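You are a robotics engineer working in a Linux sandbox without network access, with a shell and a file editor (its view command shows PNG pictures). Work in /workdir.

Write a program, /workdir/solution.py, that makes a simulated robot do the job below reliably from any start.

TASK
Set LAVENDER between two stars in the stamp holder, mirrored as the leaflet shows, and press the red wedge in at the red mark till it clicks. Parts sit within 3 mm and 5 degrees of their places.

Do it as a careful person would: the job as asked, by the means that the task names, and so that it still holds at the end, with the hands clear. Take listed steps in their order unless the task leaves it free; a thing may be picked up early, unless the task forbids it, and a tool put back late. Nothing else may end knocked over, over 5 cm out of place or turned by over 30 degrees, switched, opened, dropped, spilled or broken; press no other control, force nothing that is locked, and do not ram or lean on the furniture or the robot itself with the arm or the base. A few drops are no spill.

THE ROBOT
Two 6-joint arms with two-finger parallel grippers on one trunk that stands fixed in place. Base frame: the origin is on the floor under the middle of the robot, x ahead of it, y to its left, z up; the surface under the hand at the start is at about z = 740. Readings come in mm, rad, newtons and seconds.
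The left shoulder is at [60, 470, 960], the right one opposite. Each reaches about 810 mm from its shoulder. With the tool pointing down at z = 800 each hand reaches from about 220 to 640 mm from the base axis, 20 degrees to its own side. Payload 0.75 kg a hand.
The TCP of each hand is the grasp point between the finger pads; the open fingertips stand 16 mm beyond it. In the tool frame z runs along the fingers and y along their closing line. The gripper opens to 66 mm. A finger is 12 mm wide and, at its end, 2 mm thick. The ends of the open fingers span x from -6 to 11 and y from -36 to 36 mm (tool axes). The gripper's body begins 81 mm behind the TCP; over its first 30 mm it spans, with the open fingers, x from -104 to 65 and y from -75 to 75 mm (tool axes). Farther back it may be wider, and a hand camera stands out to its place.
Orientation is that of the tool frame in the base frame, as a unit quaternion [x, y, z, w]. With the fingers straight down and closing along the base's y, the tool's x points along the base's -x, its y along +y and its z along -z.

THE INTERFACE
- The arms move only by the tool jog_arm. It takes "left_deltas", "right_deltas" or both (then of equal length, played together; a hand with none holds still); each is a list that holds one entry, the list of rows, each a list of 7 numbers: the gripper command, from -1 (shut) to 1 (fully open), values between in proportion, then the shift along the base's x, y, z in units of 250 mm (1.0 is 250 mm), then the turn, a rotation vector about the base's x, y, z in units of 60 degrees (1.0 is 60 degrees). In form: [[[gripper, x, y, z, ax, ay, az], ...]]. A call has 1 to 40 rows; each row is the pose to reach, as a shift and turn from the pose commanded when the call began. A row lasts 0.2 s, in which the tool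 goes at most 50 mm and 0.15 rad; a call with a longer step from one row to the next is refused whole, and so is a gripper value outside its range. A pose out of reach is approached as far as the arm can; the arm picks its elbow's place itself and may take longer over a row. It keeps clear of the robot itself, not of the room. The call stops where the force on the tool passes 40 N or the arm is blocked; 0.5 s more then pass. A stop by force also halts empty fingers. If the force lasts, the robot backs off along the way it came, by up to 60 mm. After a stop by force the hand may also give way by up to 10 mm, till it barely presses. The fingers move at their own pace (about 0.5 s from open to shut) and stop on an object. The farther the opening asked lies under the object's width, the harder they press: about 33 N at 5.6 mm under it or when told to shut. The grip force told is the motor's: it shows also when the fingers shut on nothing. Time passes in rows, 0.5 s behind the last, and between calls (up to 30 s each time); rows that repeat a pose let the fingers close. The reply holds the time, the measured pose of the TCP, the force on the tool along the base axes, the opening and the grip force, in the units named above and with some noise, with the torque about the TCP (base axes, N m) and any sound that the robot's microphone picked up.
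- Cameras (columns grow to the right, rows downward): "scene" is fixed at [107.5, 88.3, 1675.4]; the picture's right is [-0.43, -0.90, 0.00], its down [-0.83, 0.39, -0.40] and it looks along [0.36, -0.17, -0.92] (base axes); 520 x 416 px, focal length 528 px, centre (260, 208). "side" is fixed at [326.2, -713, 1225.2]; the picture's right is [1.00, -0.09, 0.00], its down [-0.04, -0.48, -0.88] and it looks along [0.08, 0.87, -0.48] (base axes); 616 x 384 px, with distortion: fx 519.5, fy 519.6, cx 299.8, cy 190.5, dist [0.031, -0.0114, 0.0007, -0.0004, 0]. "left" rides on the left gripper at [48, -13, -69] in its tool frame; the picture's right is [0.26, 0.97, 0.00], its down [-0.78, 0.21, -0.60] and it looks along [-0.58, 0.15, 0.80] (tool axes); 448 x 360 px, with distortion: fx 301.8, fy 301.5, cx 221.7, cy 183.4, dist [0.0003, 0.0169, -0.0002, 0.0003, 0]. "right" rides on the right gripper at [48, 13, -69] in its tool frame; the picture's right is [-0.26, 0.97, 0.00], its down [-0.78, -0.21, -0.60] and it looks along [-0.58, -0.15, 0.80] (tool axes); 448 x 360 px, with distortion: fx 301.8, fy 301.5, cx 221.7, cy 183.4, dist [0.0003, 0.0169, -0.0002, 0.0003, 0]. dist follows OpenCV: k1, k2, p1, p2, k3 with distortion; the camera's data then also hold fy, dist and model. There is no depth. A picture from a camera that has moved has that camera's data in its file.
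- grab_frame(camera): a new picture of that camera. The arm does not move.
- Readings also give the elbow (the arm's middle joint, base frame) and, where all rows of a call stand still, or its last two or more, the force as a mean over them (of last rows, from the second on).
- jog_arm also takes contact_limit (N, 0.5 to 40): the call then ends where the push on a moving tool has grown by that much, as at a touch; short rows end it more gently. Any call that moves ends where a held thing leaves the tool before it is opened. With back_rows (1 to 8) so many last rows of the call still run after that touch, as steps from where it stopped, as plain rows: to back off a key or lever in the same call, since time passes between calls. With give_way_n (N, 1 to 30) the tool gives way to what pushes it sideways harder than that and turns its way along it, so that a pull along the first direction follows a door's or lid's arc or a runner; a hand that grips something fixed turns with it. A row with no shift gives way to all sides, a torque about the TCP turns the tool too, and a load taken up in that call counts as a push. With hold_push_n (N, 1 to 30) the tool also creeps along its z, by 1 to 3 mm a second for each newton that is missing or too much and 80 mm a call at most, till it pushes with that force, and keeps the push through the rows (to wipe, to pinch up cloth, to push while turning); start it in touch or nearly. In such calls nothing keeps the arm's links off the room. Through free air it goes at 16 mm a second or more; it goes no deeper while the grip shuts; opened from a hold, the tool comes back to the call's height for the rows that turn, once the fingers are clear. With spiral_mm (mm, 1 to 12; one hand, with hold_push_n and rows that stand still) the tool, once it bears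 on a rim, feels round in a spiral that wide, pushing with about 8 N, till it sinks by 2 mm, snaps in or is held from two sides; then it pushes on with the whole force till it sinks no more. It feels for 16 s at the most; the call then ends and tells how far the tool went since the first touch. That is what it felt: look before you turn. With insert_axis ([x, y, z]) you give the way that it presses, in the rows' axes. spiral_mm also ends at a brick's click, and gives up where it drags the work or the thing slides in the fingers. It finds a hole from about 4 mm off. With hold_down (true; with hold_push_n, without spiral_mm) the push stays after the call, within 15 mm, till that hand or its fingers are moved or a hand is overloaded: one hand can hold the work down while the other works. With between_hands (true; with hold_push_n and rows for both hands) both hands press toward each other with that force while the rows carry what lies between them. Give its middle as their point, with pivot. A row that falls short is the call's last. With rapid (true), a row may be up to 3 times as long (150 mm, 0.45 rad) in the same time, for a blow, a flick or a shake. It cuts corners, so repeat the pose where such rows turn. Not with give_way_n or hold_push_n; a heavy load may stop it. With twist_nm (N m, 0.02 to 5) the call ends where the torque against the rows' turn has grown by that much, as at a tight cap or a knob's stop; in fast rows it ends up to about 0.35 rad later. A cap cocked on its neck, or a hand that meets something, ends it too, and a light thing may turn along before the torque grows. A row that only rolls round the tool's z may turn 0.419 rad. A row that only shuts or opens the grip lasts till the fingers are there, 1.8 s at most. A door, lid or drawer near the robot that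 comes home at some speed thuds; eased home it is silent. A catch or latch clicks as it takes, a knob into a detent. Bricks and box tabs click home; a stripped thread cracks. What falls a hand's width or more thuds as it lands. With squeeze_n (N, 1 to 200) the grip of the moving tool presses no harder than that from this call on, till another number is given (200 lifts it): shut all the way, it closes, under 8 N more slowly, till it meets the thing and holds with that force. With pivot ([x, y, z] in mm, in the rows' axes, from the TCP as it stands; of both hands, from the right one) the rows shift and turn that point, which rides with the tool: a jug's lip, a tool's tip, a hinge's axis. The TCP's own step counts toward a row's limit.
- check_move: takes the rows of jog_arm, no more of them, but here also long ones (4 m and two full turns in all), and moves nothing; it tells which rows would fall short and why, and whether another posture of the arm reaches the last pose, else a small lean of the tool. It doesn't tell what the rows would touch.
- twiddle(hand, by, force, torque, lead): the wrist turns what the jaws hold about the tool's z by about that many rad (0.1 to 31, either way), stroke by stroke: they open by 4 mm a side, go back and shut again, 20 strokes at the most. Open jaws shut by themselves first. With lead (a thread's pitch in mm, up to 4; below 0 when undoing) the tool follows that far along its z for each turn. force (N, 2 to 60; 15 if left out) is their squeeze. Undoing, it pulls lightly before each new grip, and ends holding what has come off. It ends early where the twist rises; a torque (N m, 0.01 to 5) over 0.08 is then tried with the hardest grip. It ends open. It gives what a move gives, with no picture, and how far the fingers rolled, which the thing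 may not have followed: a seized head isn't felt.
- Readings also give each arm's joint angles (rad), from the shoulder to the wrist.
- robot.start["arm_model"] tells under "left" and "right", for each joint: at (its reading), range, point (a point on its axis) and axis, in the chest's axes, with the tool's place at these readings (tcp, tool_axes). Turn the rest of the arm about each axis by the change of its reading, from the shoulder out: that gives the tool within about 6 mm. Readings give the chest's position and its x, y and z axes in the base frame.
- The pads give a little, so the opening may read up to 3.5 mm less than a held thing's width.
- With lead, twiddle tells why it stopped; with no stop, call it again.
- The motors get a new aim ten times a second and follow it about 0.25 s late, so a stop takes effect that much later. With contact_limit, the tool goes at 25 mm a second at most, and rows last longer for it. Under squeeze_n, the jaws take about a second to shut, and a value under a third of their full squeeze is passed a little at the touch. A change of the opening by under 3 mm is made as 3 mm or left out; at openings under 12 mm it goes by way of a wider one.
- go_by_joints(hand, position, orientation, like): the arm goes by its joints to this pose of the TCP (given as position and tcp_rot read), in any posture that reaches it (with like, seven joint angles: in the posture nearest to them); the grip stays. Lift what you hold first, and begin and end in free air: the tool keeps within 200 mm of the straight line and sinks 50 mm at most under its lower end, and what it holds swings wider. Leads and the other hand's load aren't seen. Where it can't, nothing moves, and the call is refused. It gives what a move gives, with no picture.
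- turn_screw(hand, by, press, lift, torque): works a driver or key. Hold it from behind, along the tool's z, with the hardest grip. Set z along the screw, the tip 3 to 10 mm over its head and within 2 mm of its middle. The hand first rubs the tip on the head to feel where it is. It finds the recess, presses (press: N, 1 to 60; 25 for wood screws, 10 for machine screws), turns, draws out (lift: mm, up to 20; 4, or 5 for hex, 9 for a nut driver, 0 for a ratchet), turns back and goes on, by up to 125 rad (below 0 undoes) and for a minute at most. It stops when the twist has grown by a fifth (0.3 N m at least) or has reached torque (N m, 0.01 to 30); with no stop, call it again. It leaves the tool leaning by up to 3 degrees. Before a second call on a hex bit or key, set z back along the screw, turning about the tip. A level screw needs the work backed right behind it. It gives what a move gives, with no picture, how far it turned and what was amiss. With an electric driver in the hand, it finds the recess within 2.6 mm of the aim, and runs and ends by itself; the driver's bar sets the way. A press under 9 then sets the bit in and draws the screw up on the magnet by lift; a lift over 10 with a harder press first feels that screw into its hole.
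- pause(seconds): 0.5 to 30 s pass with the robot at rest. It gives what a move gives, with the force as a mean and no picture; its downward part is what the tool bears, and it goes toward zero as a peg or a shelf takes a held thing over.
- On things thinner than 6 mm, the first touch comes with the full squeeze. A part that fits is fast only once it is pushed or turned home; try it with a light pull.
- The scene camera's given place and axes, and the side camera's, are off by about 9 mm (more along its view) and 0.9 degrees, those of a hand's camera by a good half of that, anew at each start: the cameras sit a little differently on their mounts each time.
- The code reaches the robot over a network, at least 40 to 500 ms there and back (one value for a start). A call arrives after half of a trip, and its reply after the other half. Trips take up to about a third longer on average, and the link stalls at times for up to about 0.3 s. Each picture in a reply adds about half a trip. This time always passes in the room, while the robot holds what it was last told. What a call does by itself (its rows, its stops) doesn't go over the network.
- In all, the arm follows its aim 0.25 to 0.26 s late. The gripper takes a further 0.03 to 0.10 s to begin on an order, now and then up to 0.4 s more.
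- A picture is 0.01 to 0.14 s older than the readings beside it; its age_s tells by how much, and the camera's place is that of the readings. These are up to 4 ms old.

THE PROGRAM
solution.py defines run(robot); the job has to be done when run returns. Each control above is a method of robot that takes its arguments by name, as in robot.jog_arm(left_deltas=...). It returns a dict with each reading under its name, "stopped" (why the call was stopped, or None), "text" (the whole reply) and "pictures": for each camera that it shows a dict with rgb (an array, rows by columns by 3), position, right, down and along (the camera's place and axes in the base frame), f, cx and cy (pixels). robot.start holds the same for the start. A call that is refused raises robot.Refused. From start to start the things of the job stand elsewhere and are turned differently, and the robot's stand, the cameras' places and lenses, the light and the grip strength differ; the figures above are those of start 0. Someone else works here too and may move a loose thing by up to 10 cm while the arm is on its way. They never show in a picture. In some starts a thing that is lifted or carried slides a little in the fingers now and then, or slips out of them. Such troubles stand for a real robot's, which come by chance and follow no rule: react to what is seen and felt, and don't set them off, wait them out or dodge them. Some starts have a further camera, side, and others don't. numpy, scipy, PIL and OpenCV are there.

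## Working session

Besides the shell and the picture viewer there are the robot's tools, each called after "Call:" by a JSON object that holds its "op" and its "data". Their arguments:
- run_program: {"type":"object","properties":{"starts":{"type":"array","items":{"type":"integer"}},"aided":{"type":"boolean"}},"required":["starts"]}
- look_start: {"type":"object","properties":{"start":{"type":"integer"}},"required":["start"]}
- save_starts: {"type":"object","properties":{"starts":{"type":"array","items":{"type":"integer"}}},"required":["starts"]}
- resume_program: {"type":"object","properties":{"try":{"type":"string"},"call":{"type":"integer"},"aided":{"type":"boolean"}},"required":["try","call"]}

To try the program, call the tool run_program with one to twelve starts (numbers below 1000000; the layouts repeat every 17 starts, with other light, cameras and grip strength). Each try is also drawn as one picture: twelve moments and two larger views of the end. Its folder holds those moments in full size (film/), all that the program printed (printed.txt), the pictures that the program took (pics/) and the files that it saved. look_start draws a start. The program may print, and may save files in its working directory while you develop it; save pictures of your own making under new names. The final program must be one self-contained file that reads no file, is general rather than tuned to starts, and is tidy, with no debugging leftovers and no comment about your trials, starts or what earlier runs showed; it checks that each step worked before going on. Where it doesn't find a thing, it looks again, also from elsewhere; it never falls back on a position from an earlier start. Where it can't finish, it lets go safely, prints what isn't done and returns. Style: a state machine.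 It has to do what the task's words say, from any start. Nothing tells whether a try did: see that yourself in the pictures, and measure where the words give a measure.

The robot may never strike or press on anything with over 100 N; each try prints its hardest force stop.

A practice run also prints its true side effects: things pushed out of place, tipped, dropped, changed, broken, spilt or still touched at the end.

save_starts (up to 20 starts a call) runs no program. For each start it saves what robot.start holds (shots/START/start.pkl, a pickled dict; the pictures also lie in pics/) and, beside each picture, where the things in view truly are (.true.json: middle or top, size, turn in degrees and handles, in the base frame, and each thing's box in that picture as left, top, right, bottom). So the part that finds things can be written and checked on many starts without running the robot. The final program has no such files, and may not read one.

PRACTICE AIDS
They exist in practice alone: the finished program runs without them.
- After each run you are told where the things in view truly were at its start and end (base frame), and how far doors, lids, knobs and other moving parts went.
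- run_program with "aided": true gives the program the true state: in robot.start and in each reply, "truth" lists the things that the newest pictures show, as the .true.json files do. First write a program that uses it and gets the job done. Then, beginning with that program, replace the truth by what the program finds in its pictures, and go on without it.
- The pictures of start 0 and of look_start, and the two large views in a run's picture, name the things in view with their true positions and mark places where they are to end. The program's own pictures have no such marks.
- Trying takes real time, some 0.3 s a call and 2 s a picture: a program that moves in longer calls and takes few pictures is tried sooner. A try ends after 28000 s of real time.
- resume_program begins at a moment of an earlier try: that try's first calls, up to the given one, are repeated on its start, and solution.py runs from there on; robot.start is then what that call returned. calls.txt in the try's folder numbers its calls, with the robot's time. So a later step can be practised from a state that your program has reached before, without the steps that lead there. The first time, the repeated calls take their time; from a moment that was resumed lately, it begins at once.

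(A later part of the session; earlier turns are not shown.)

View /workdir/v/s50014.png

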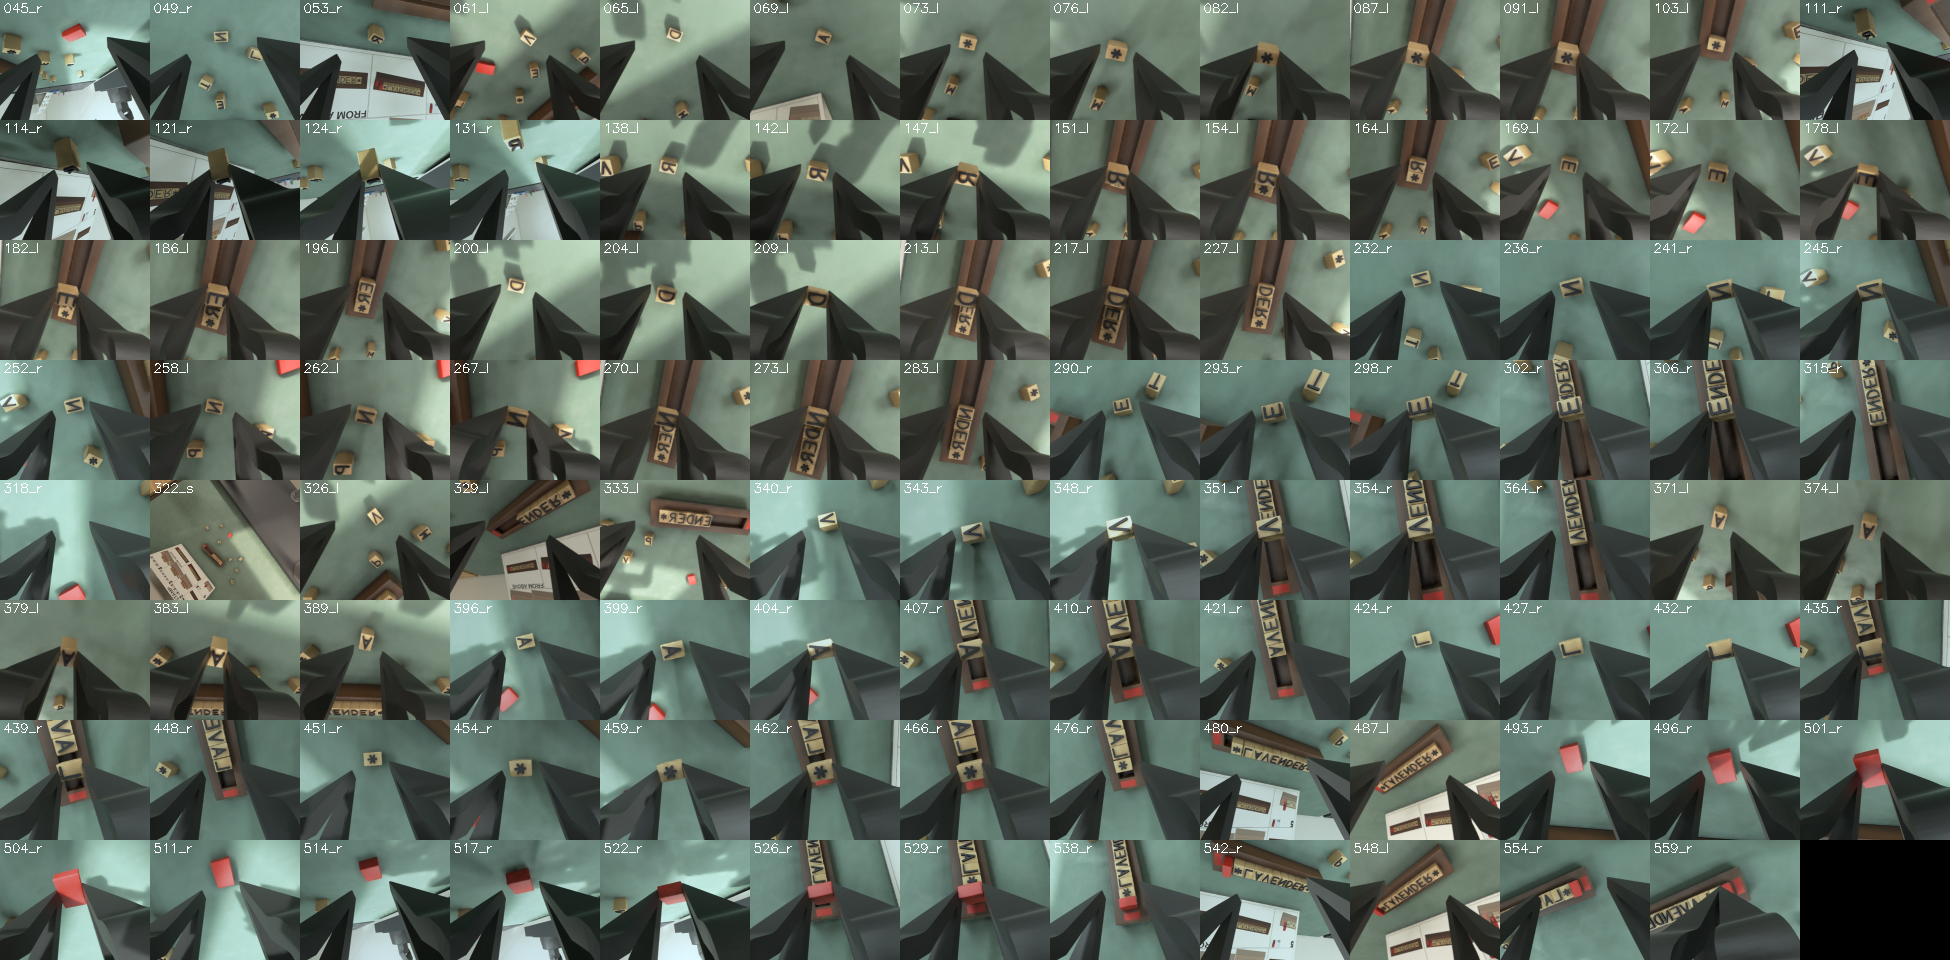

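View /workdir/v/s50015.png

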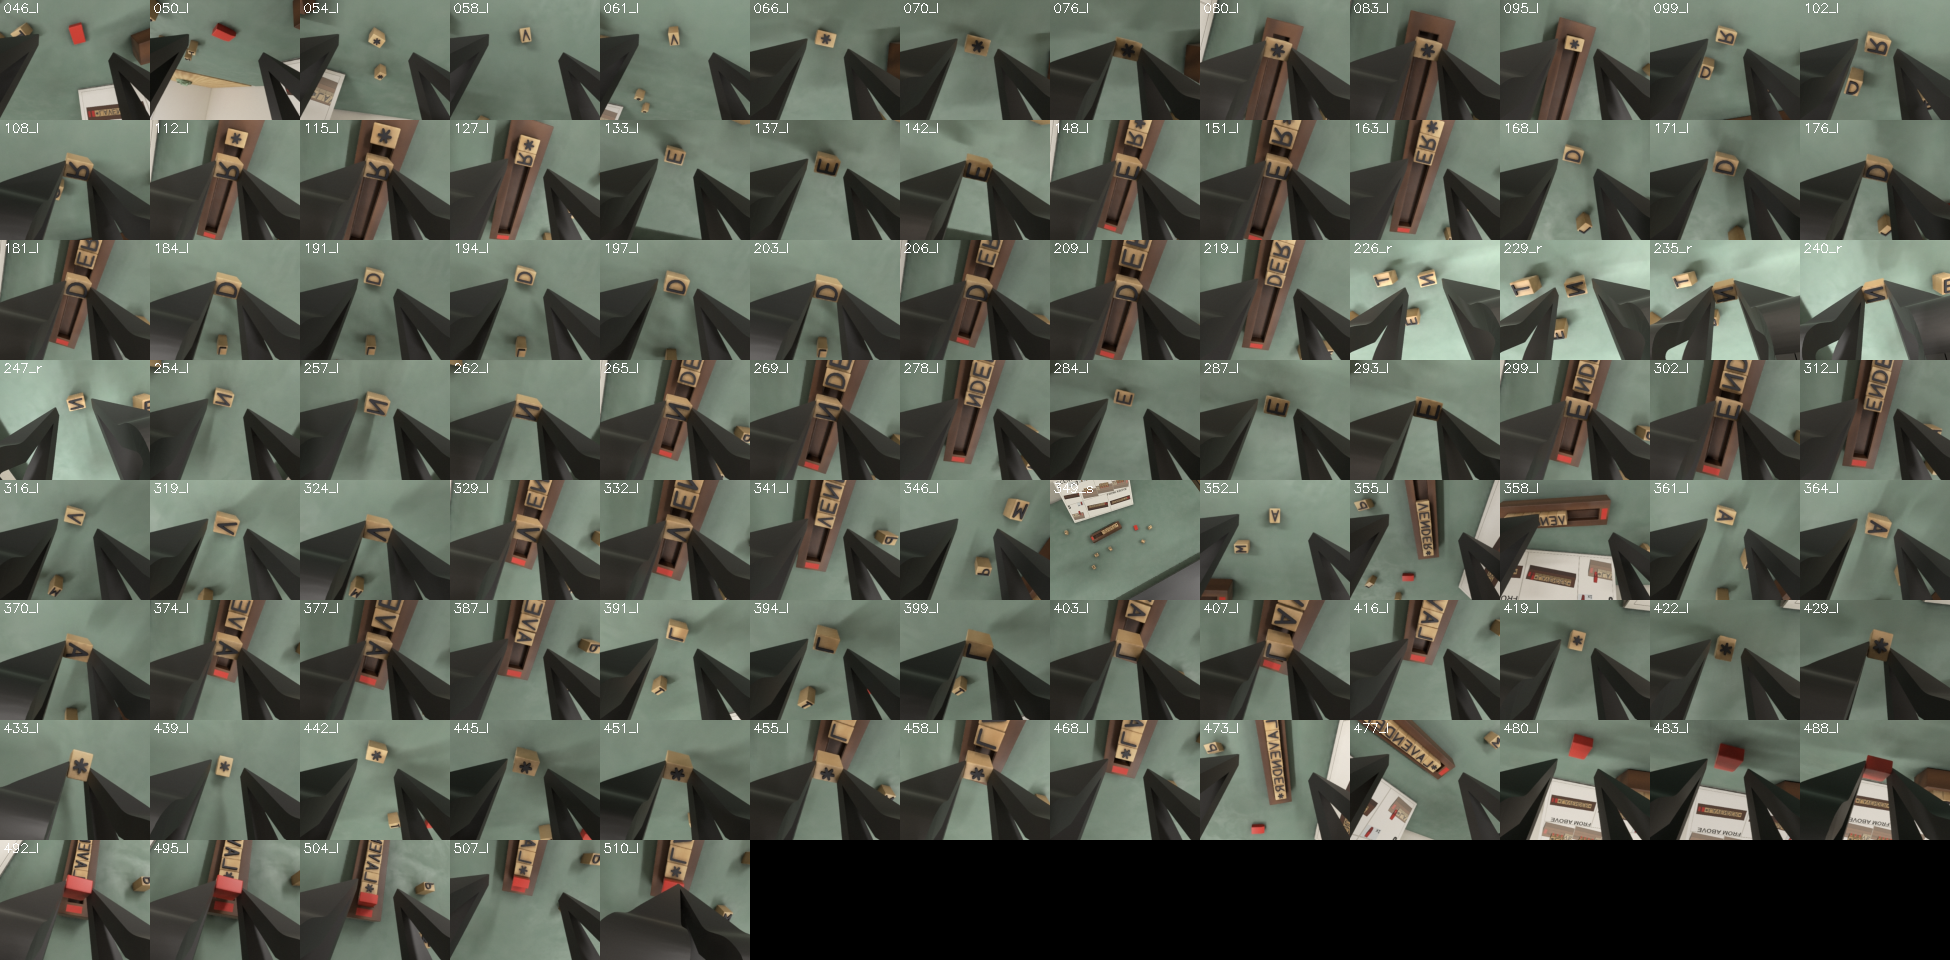

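View /workdir/v/s50016.png

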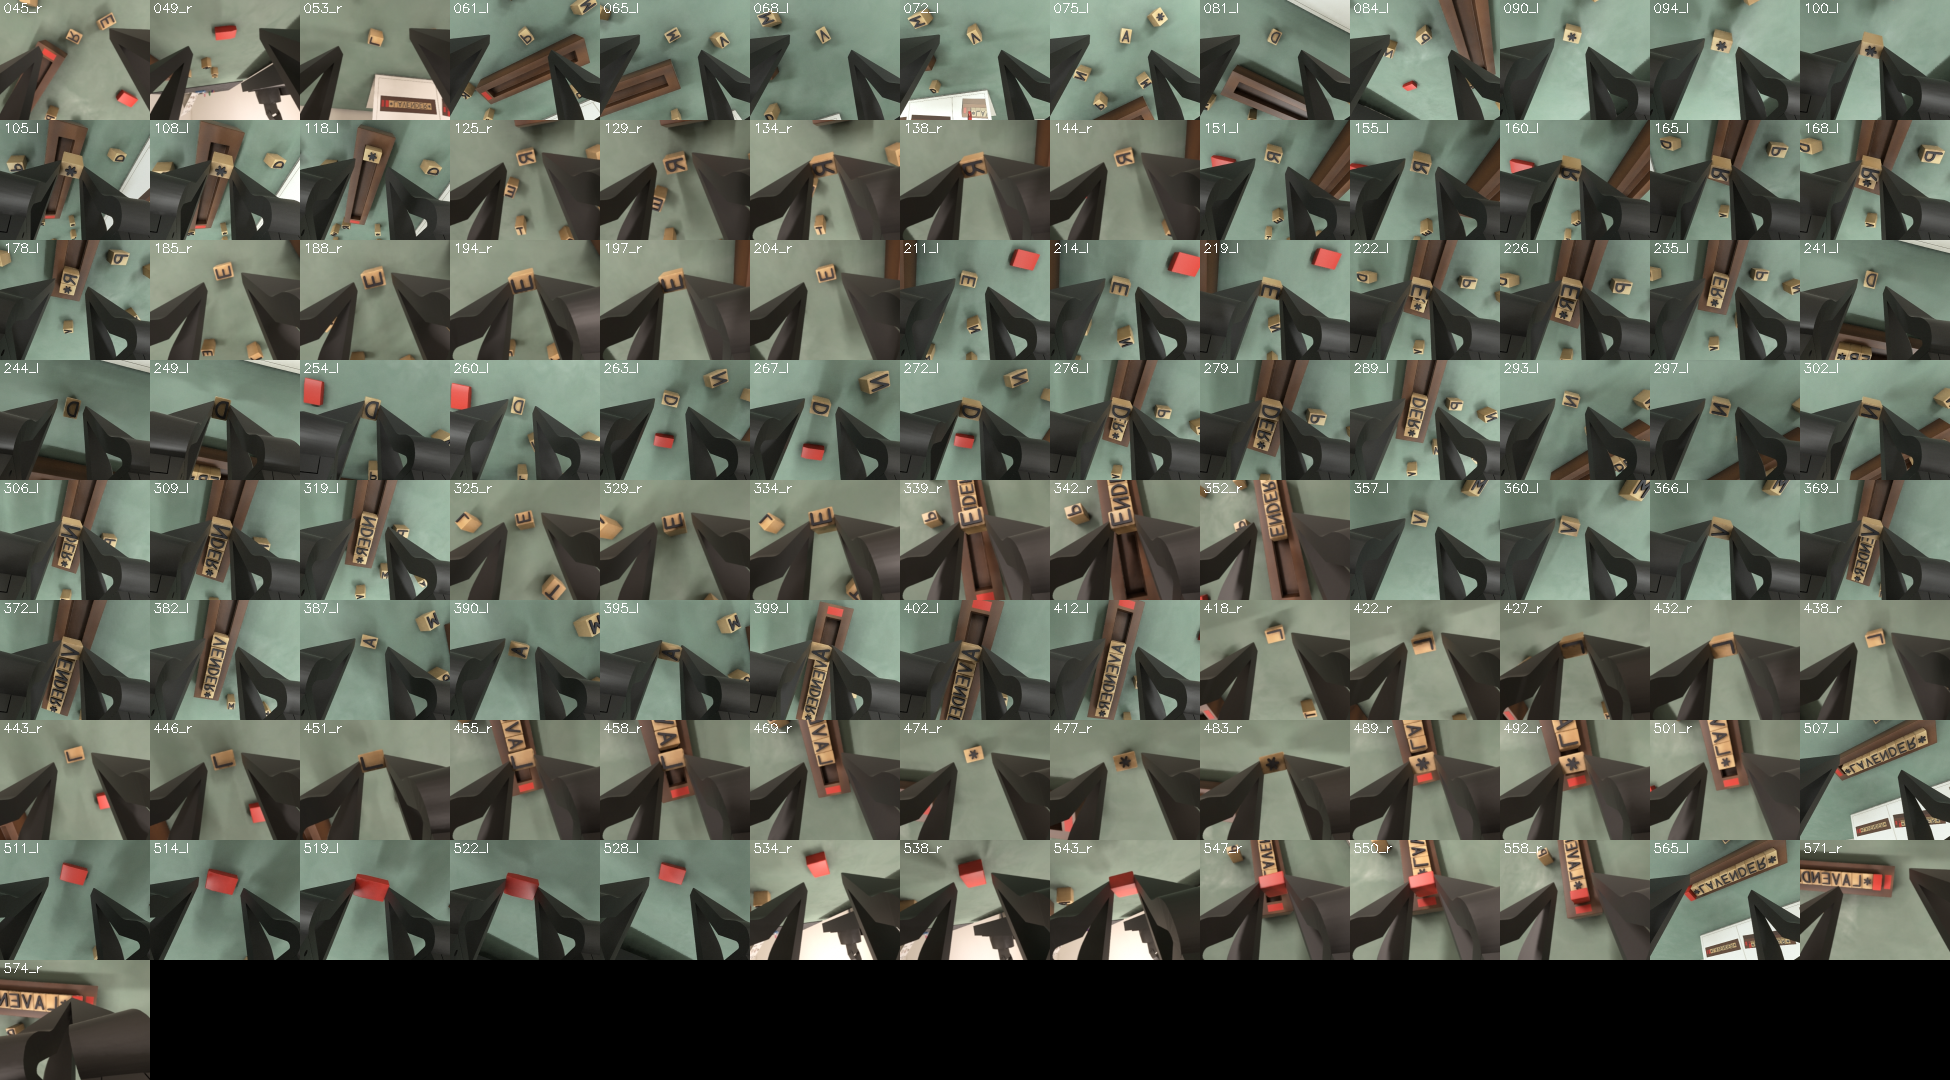

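View /workdir/v/s50017.png

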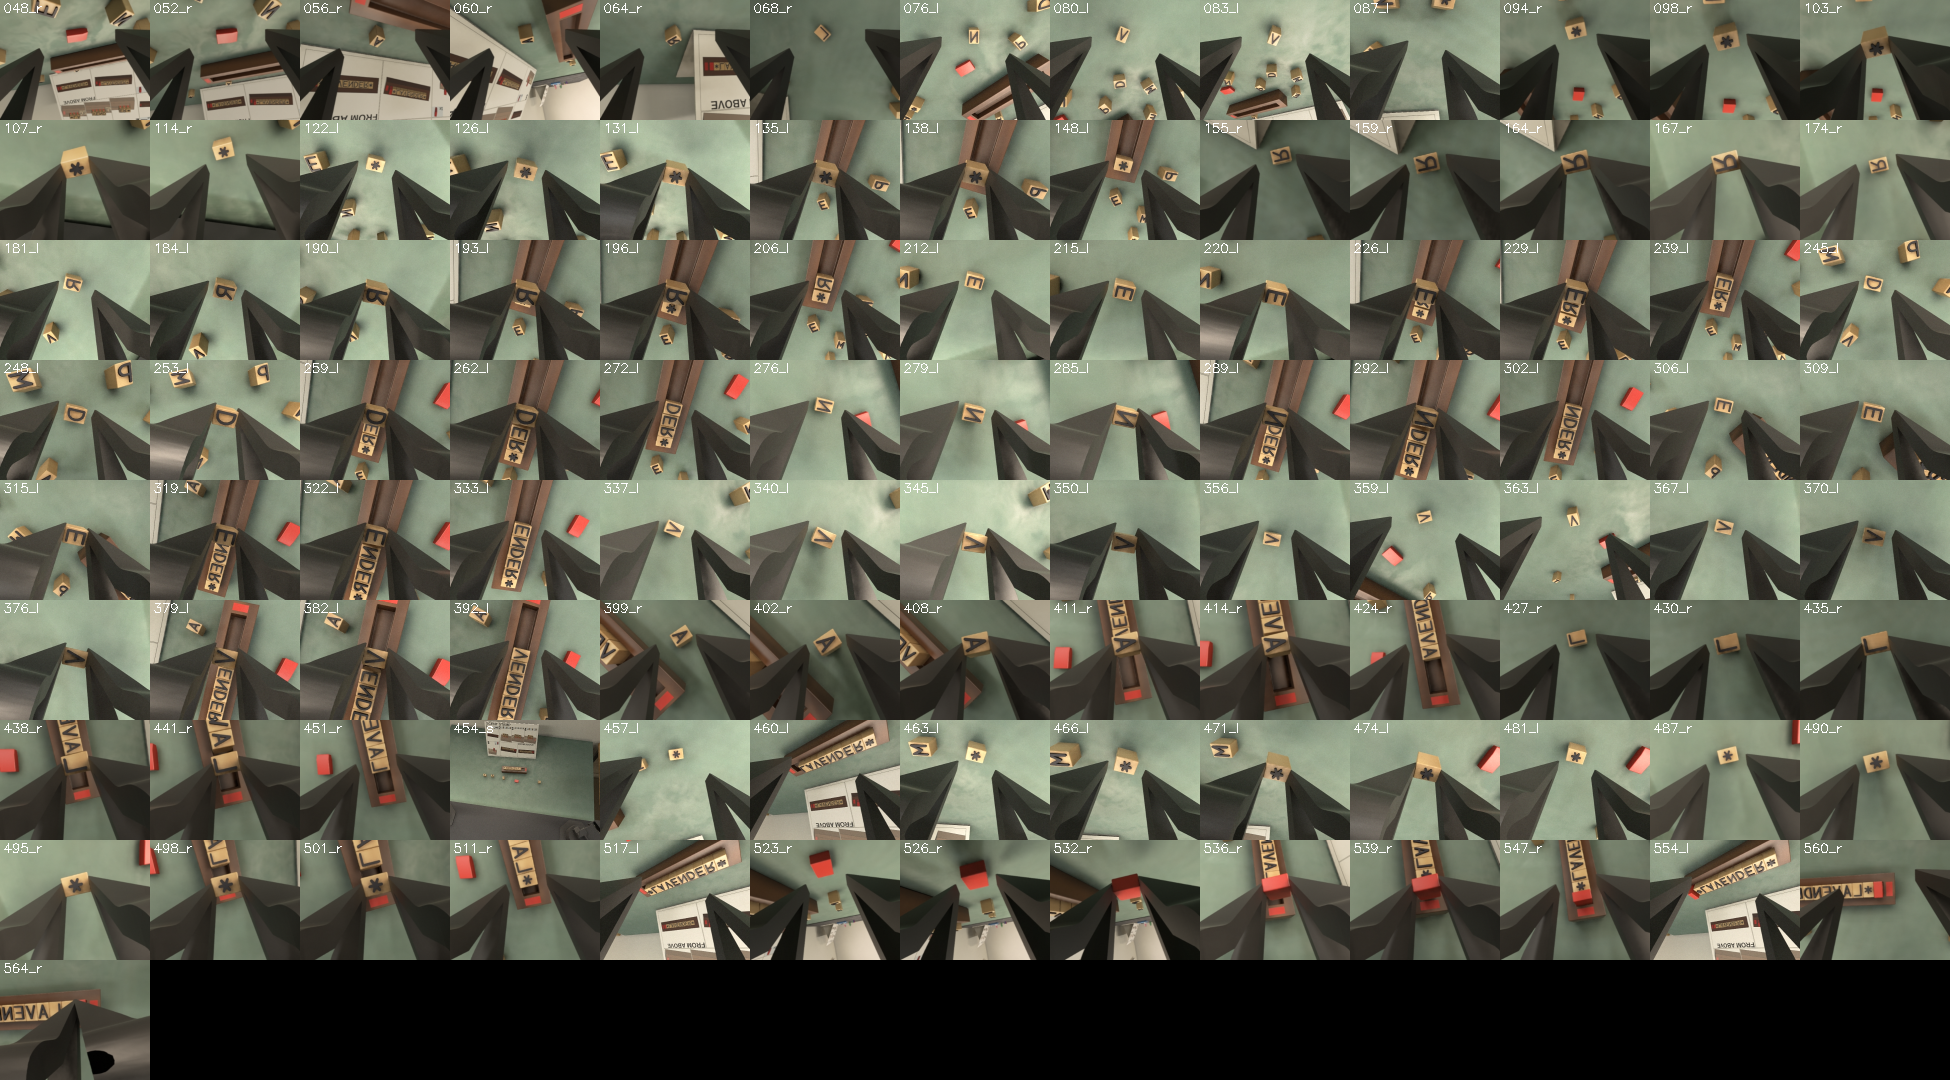

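View /workdir/v/s50018.png

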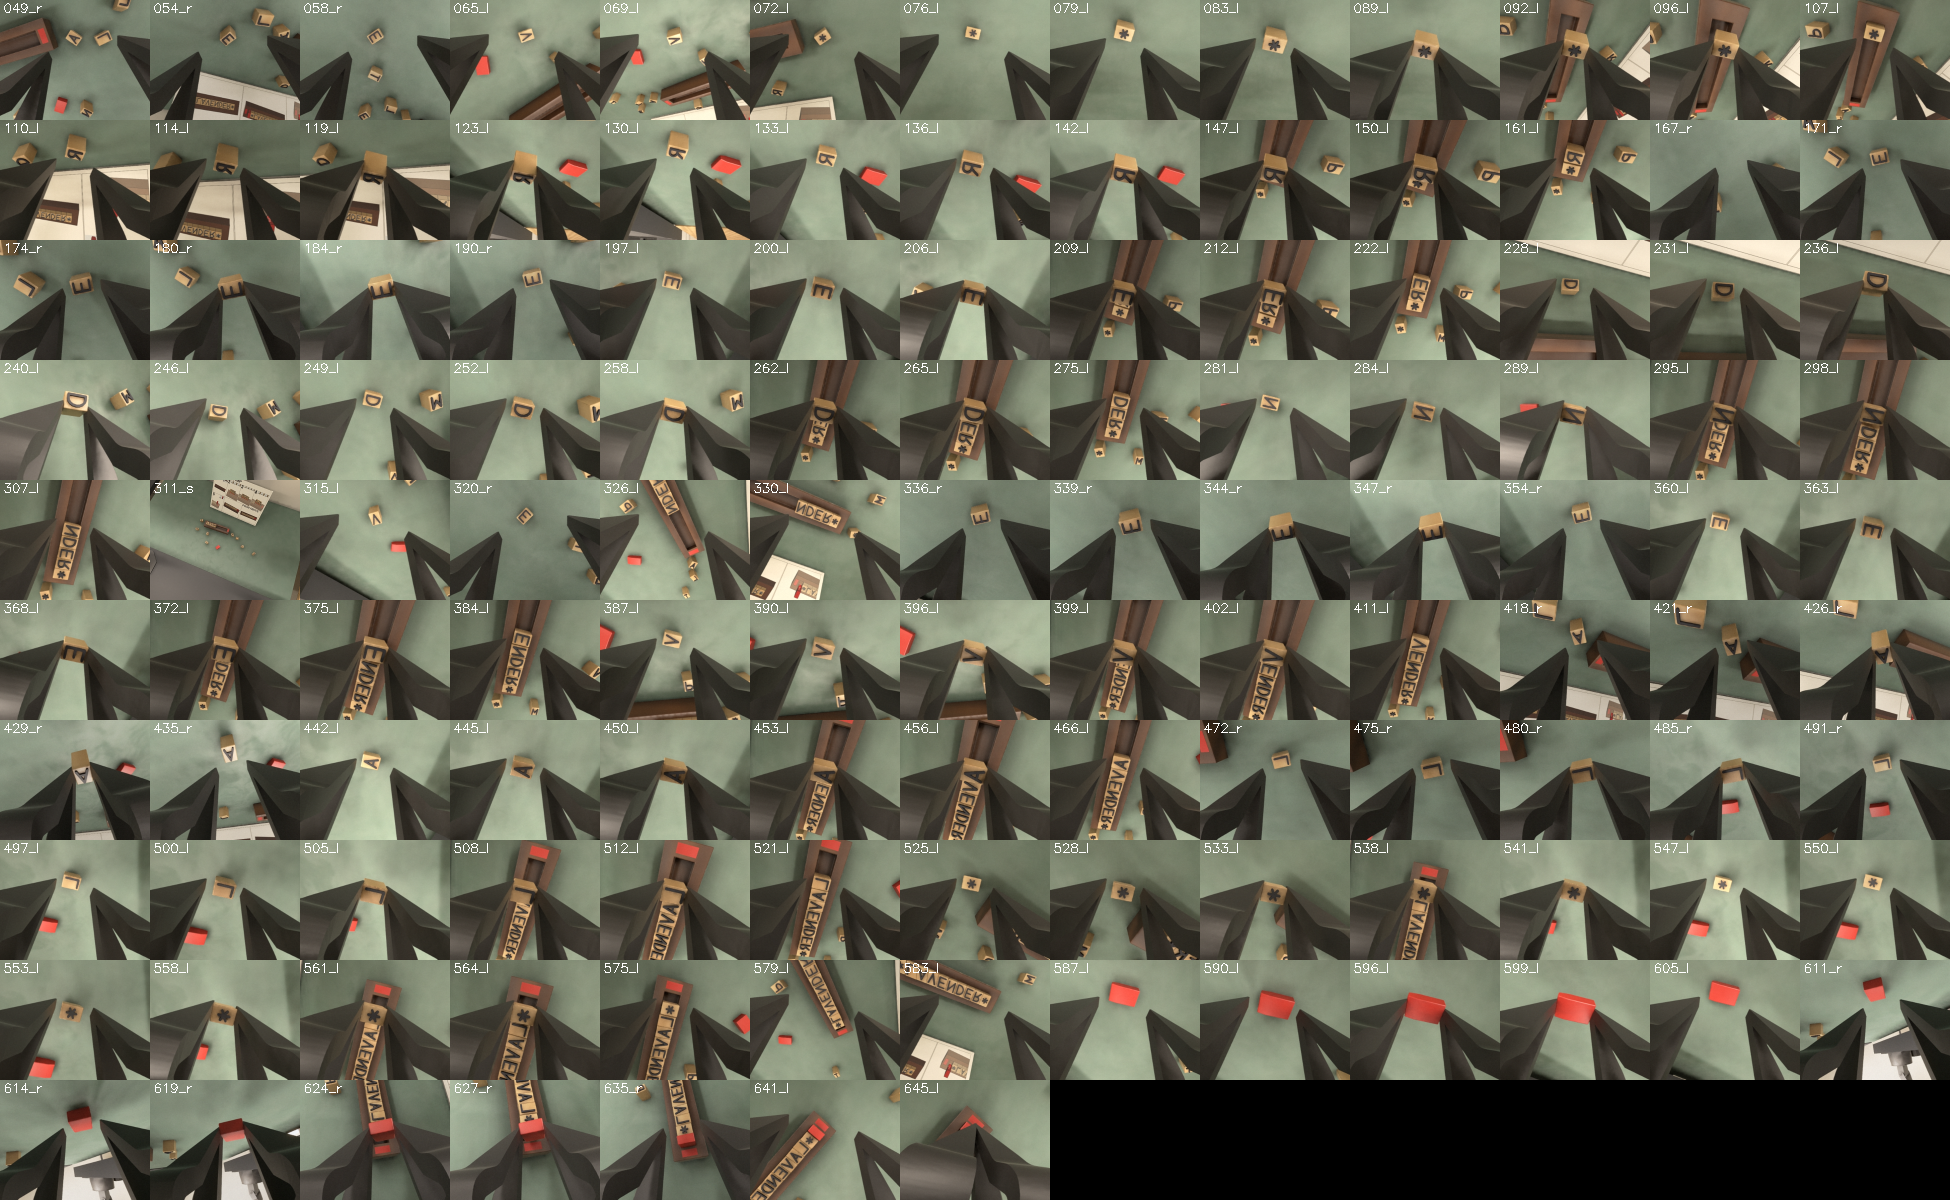

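View /workdir/v/s50019.png

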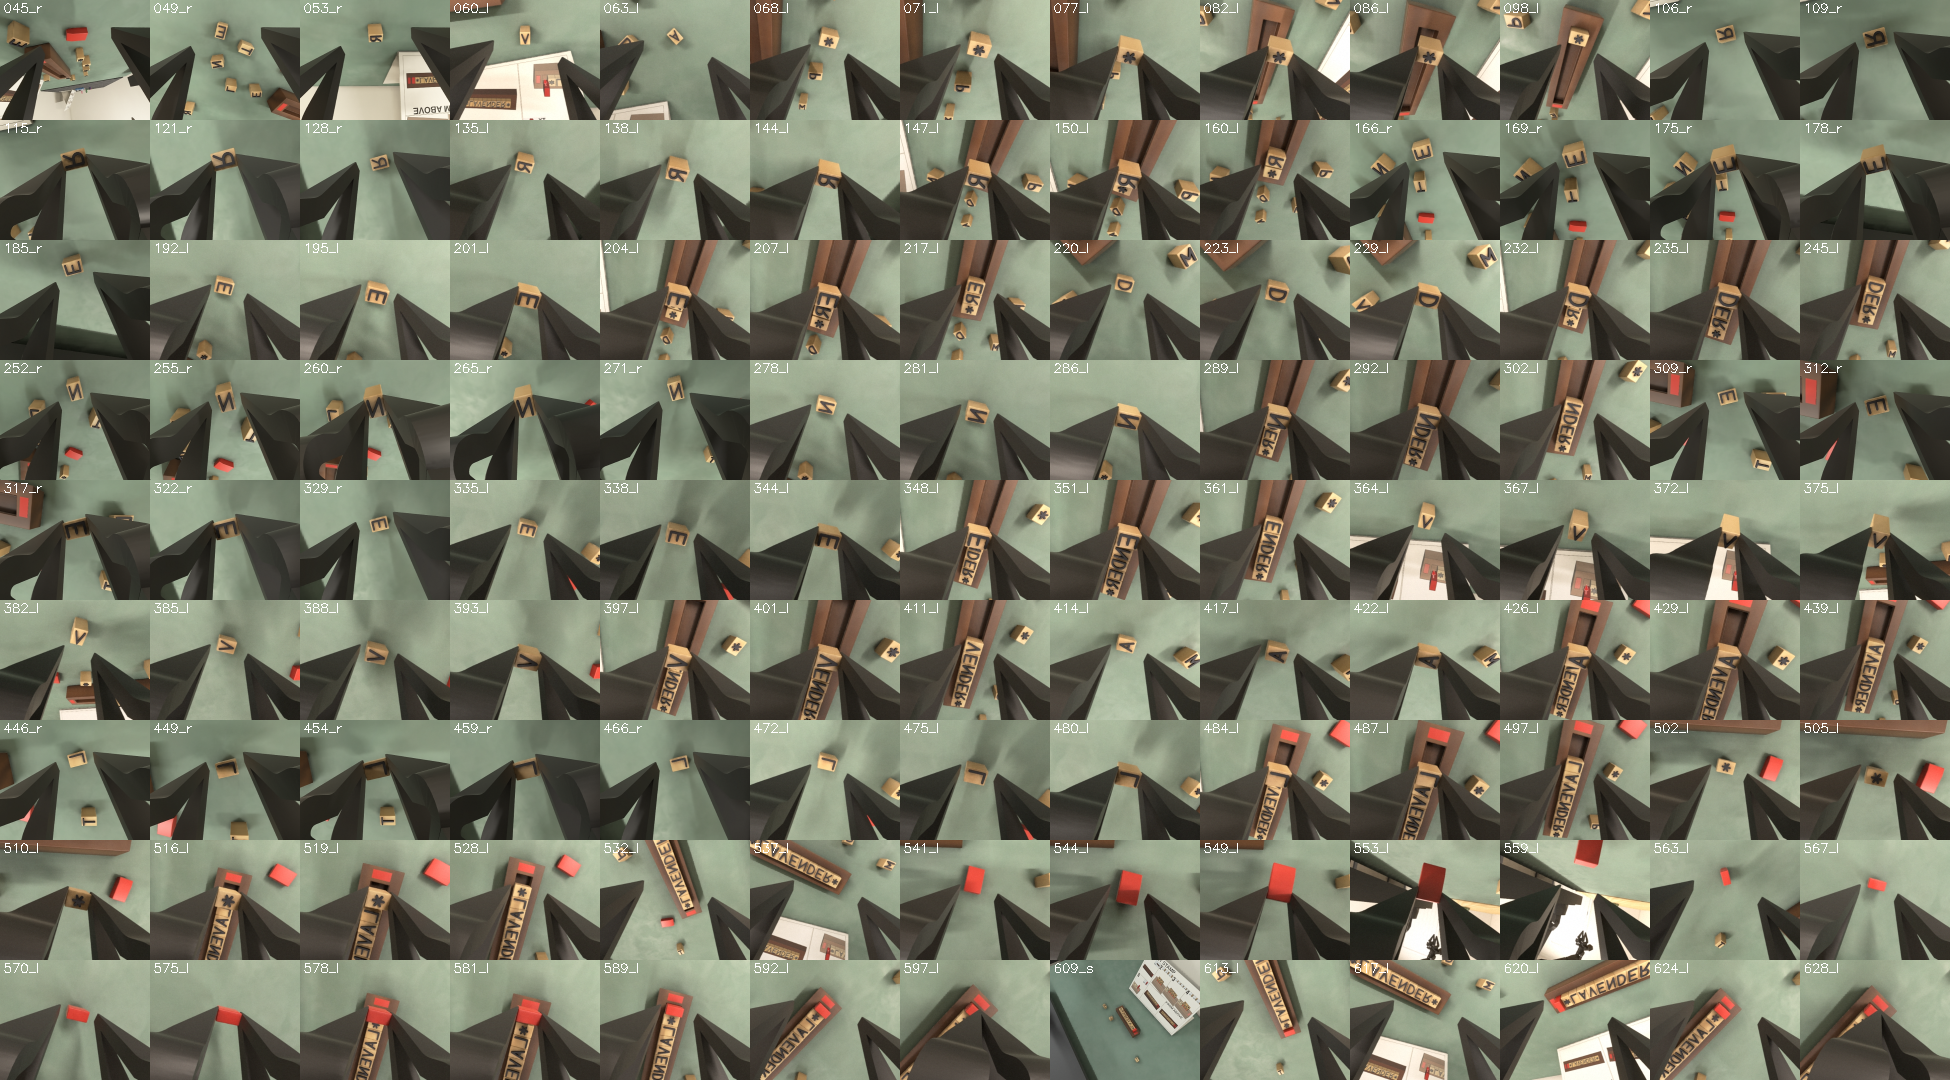

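View /workdir/v/s50020.png

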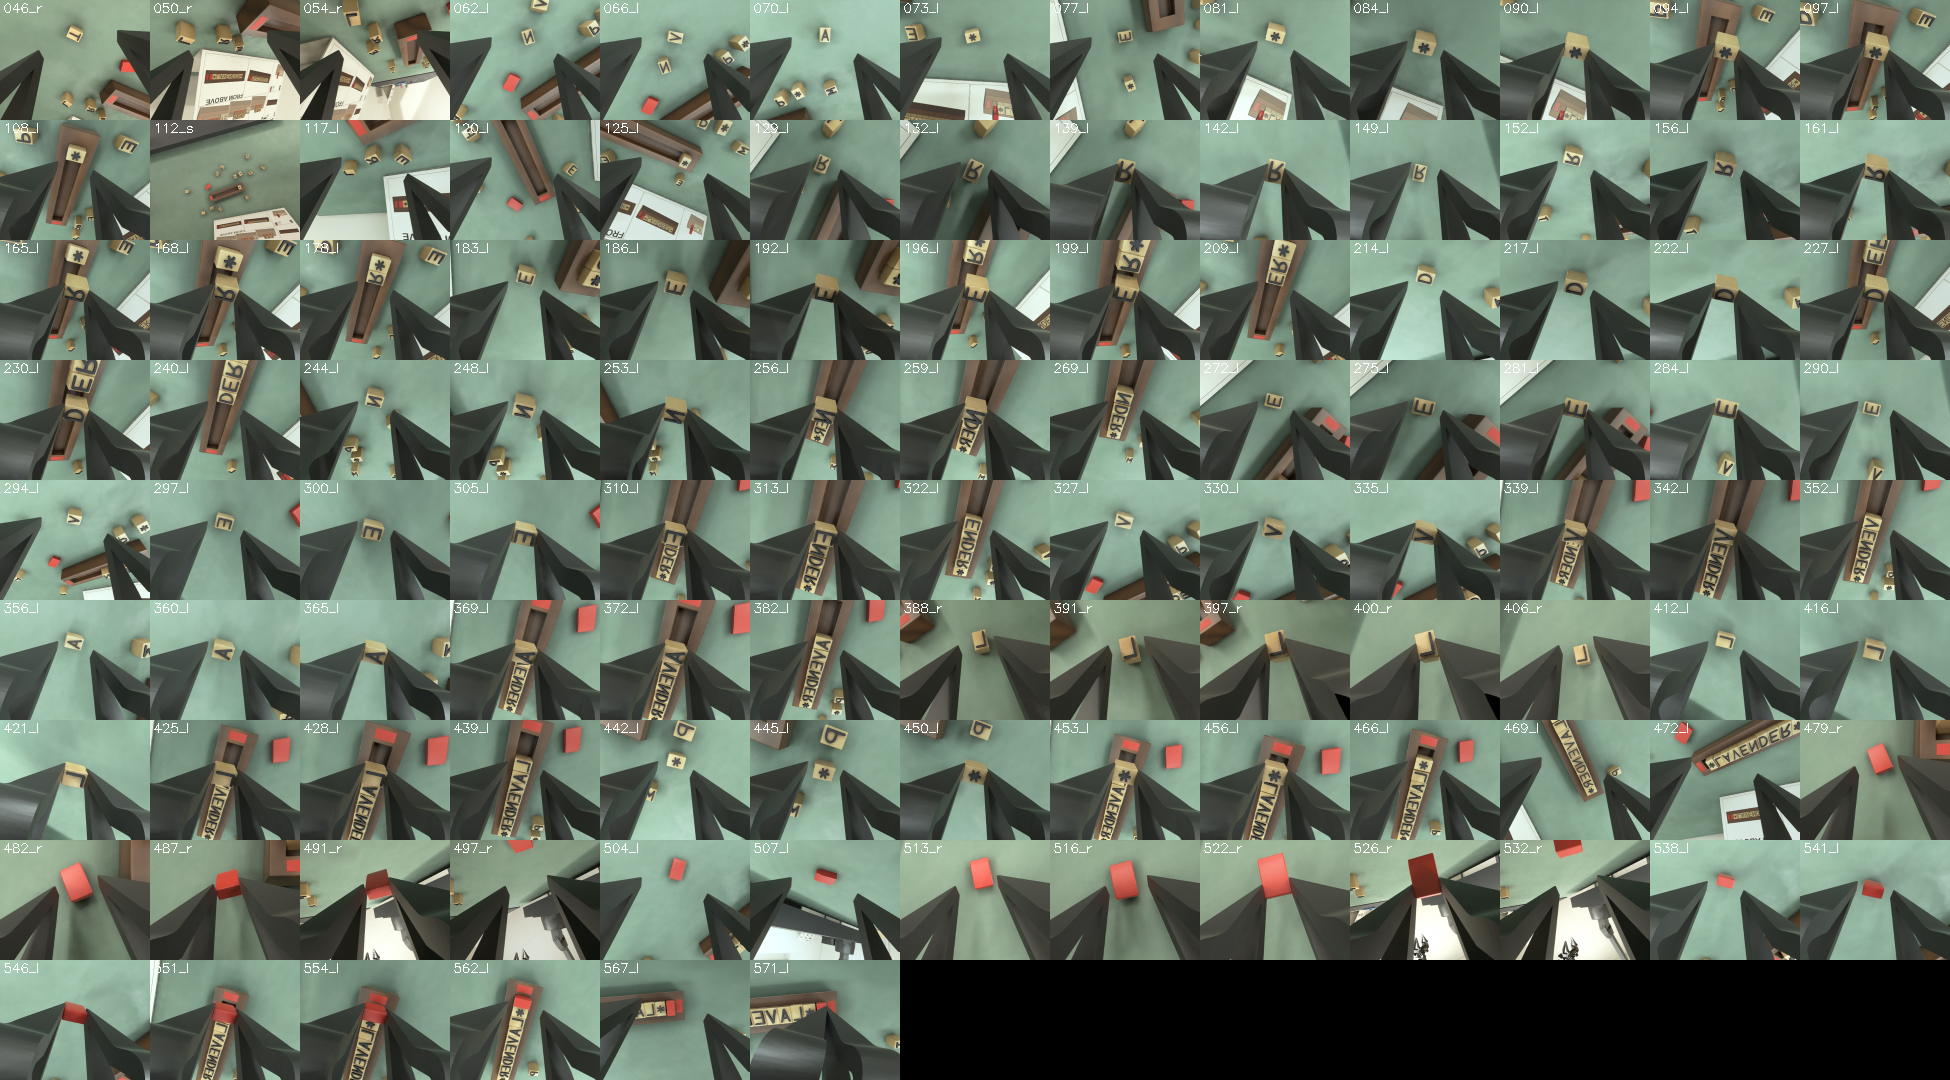

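View /workdir/v/s50021.png

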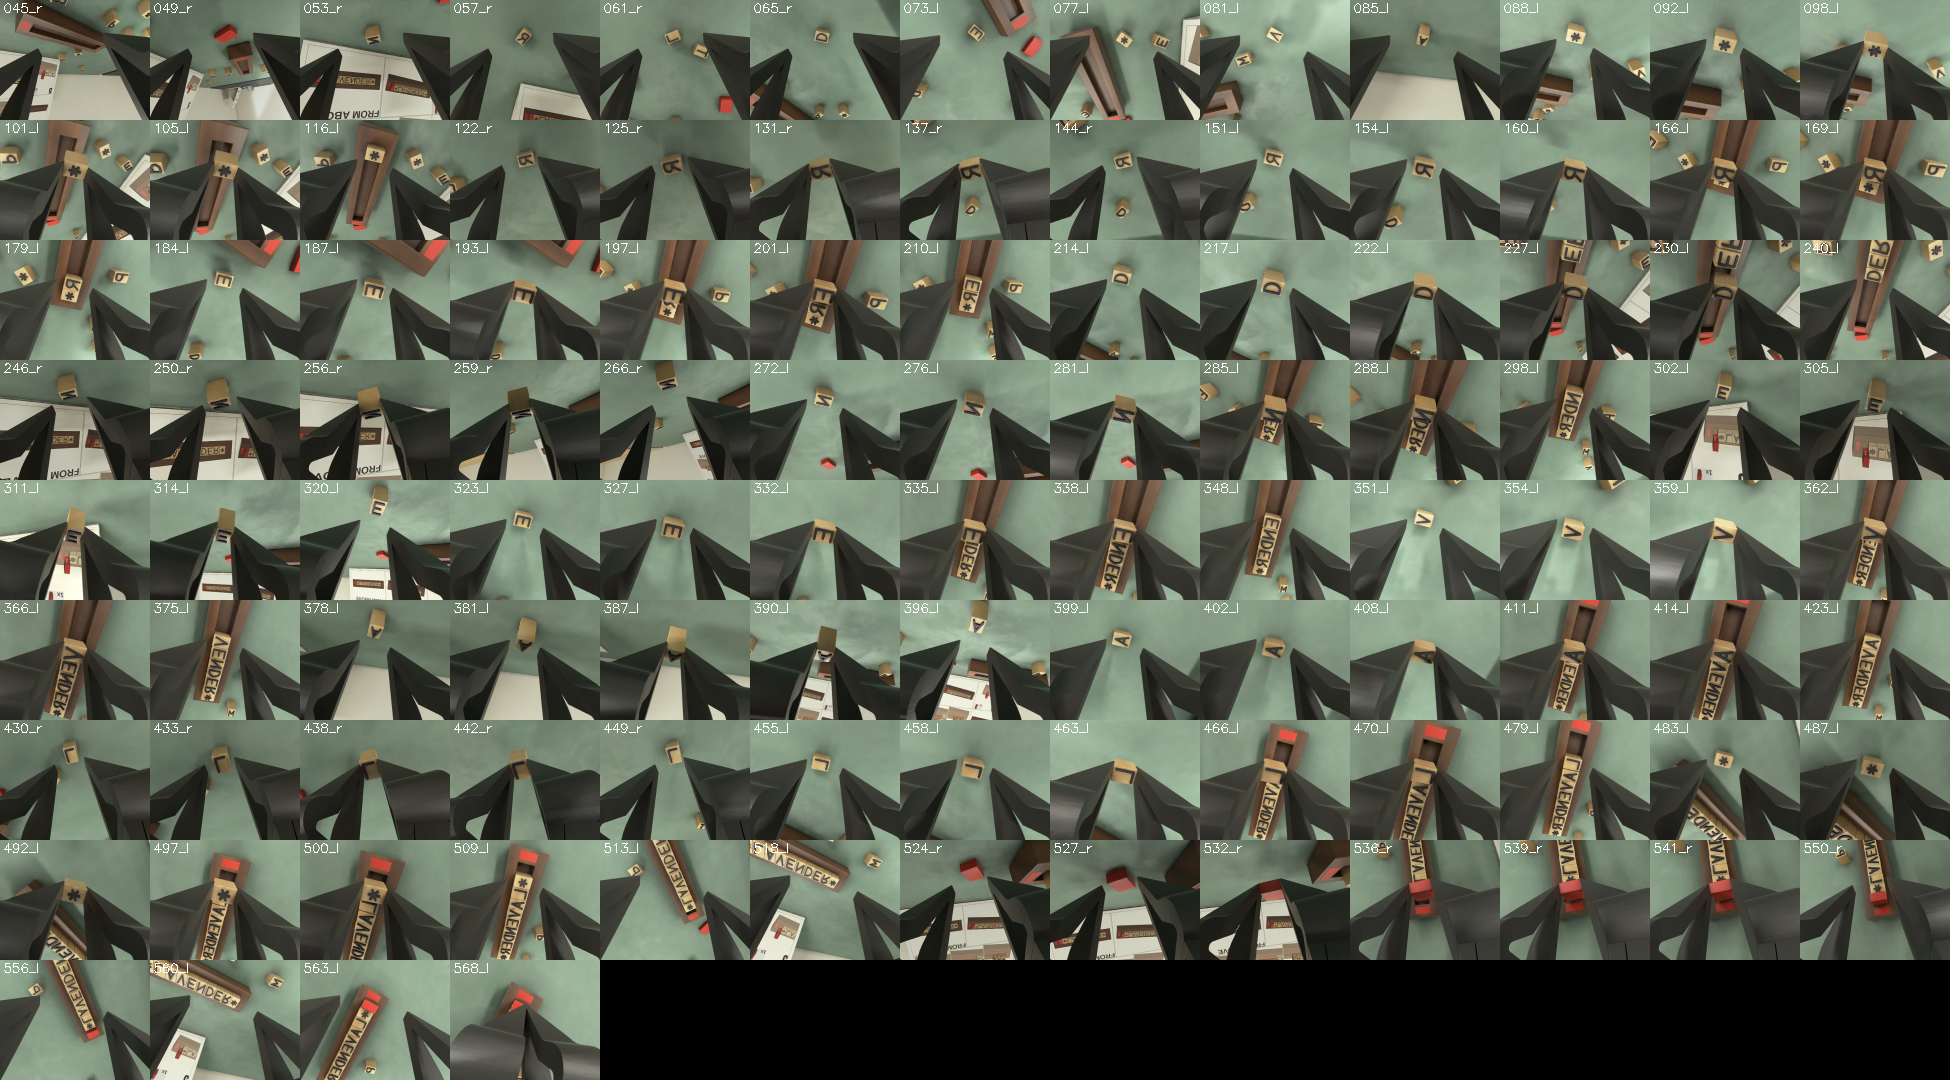

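```bash
cd /workdir; python - <<'E'
import glob,cv2,numpy as np,os
fs=[f for f in sorted(glob.glob('/workdir/runs/036_start50020/pics/*.png')) if 479<=int(os.path.basename(f).split('_')[0])<=513]
ims=[]
for f in fs:
    im=cv2.imread(f); cv2.putText(im,os.path.basename(f)[:-4],(4,18),0,.6,(255,255,255),2); ims.append(im)
cv2.imwrite('v/a.png',np.vstack([np.hstack(ims[:4]),np.hstack(ims[4:8])]))
E
md5sum solution.py runs/036_start50020/solution.py; python lint.py; grep -nE "open\(|truth|pickle|imwrite|np\.load" solution.py
```

```text
5161cb2f06b98fbd2cab7533041a3fb4  solution.py
5161cb2f06b98fbd2cab7533041a3fb4  runs/036_start50020/solution.py
longest 120 trailing []
unused top set()
unused methods {'__init__', 'choose', 'recover', 'prepare', 'finish', 'press', 'fish', 'inspect', 'insert', 'survey', 'carry'}
unused attrs set()
blank runs []
```

View /workdir/v/a.png

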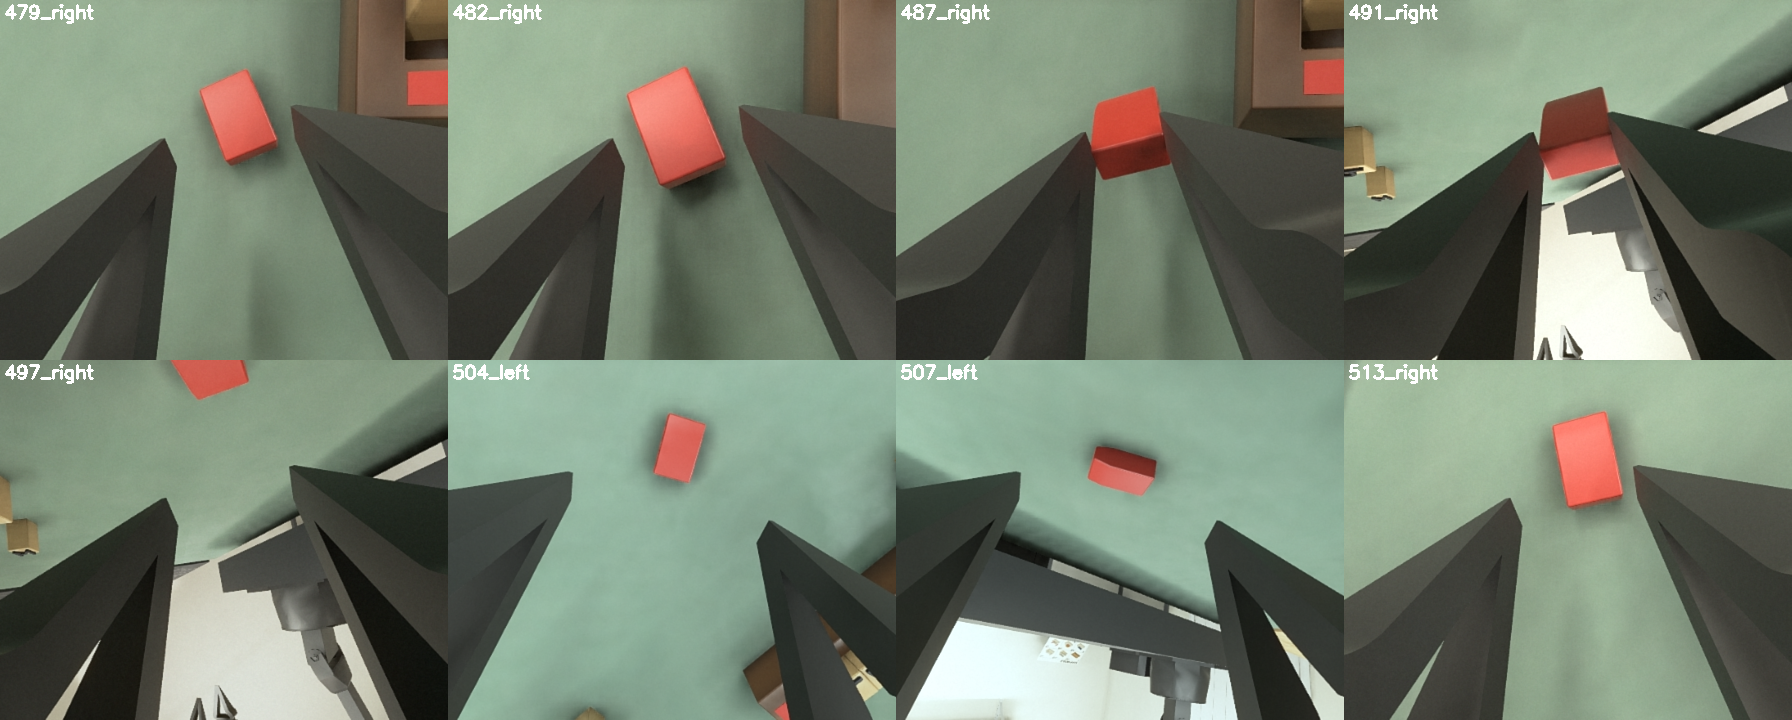

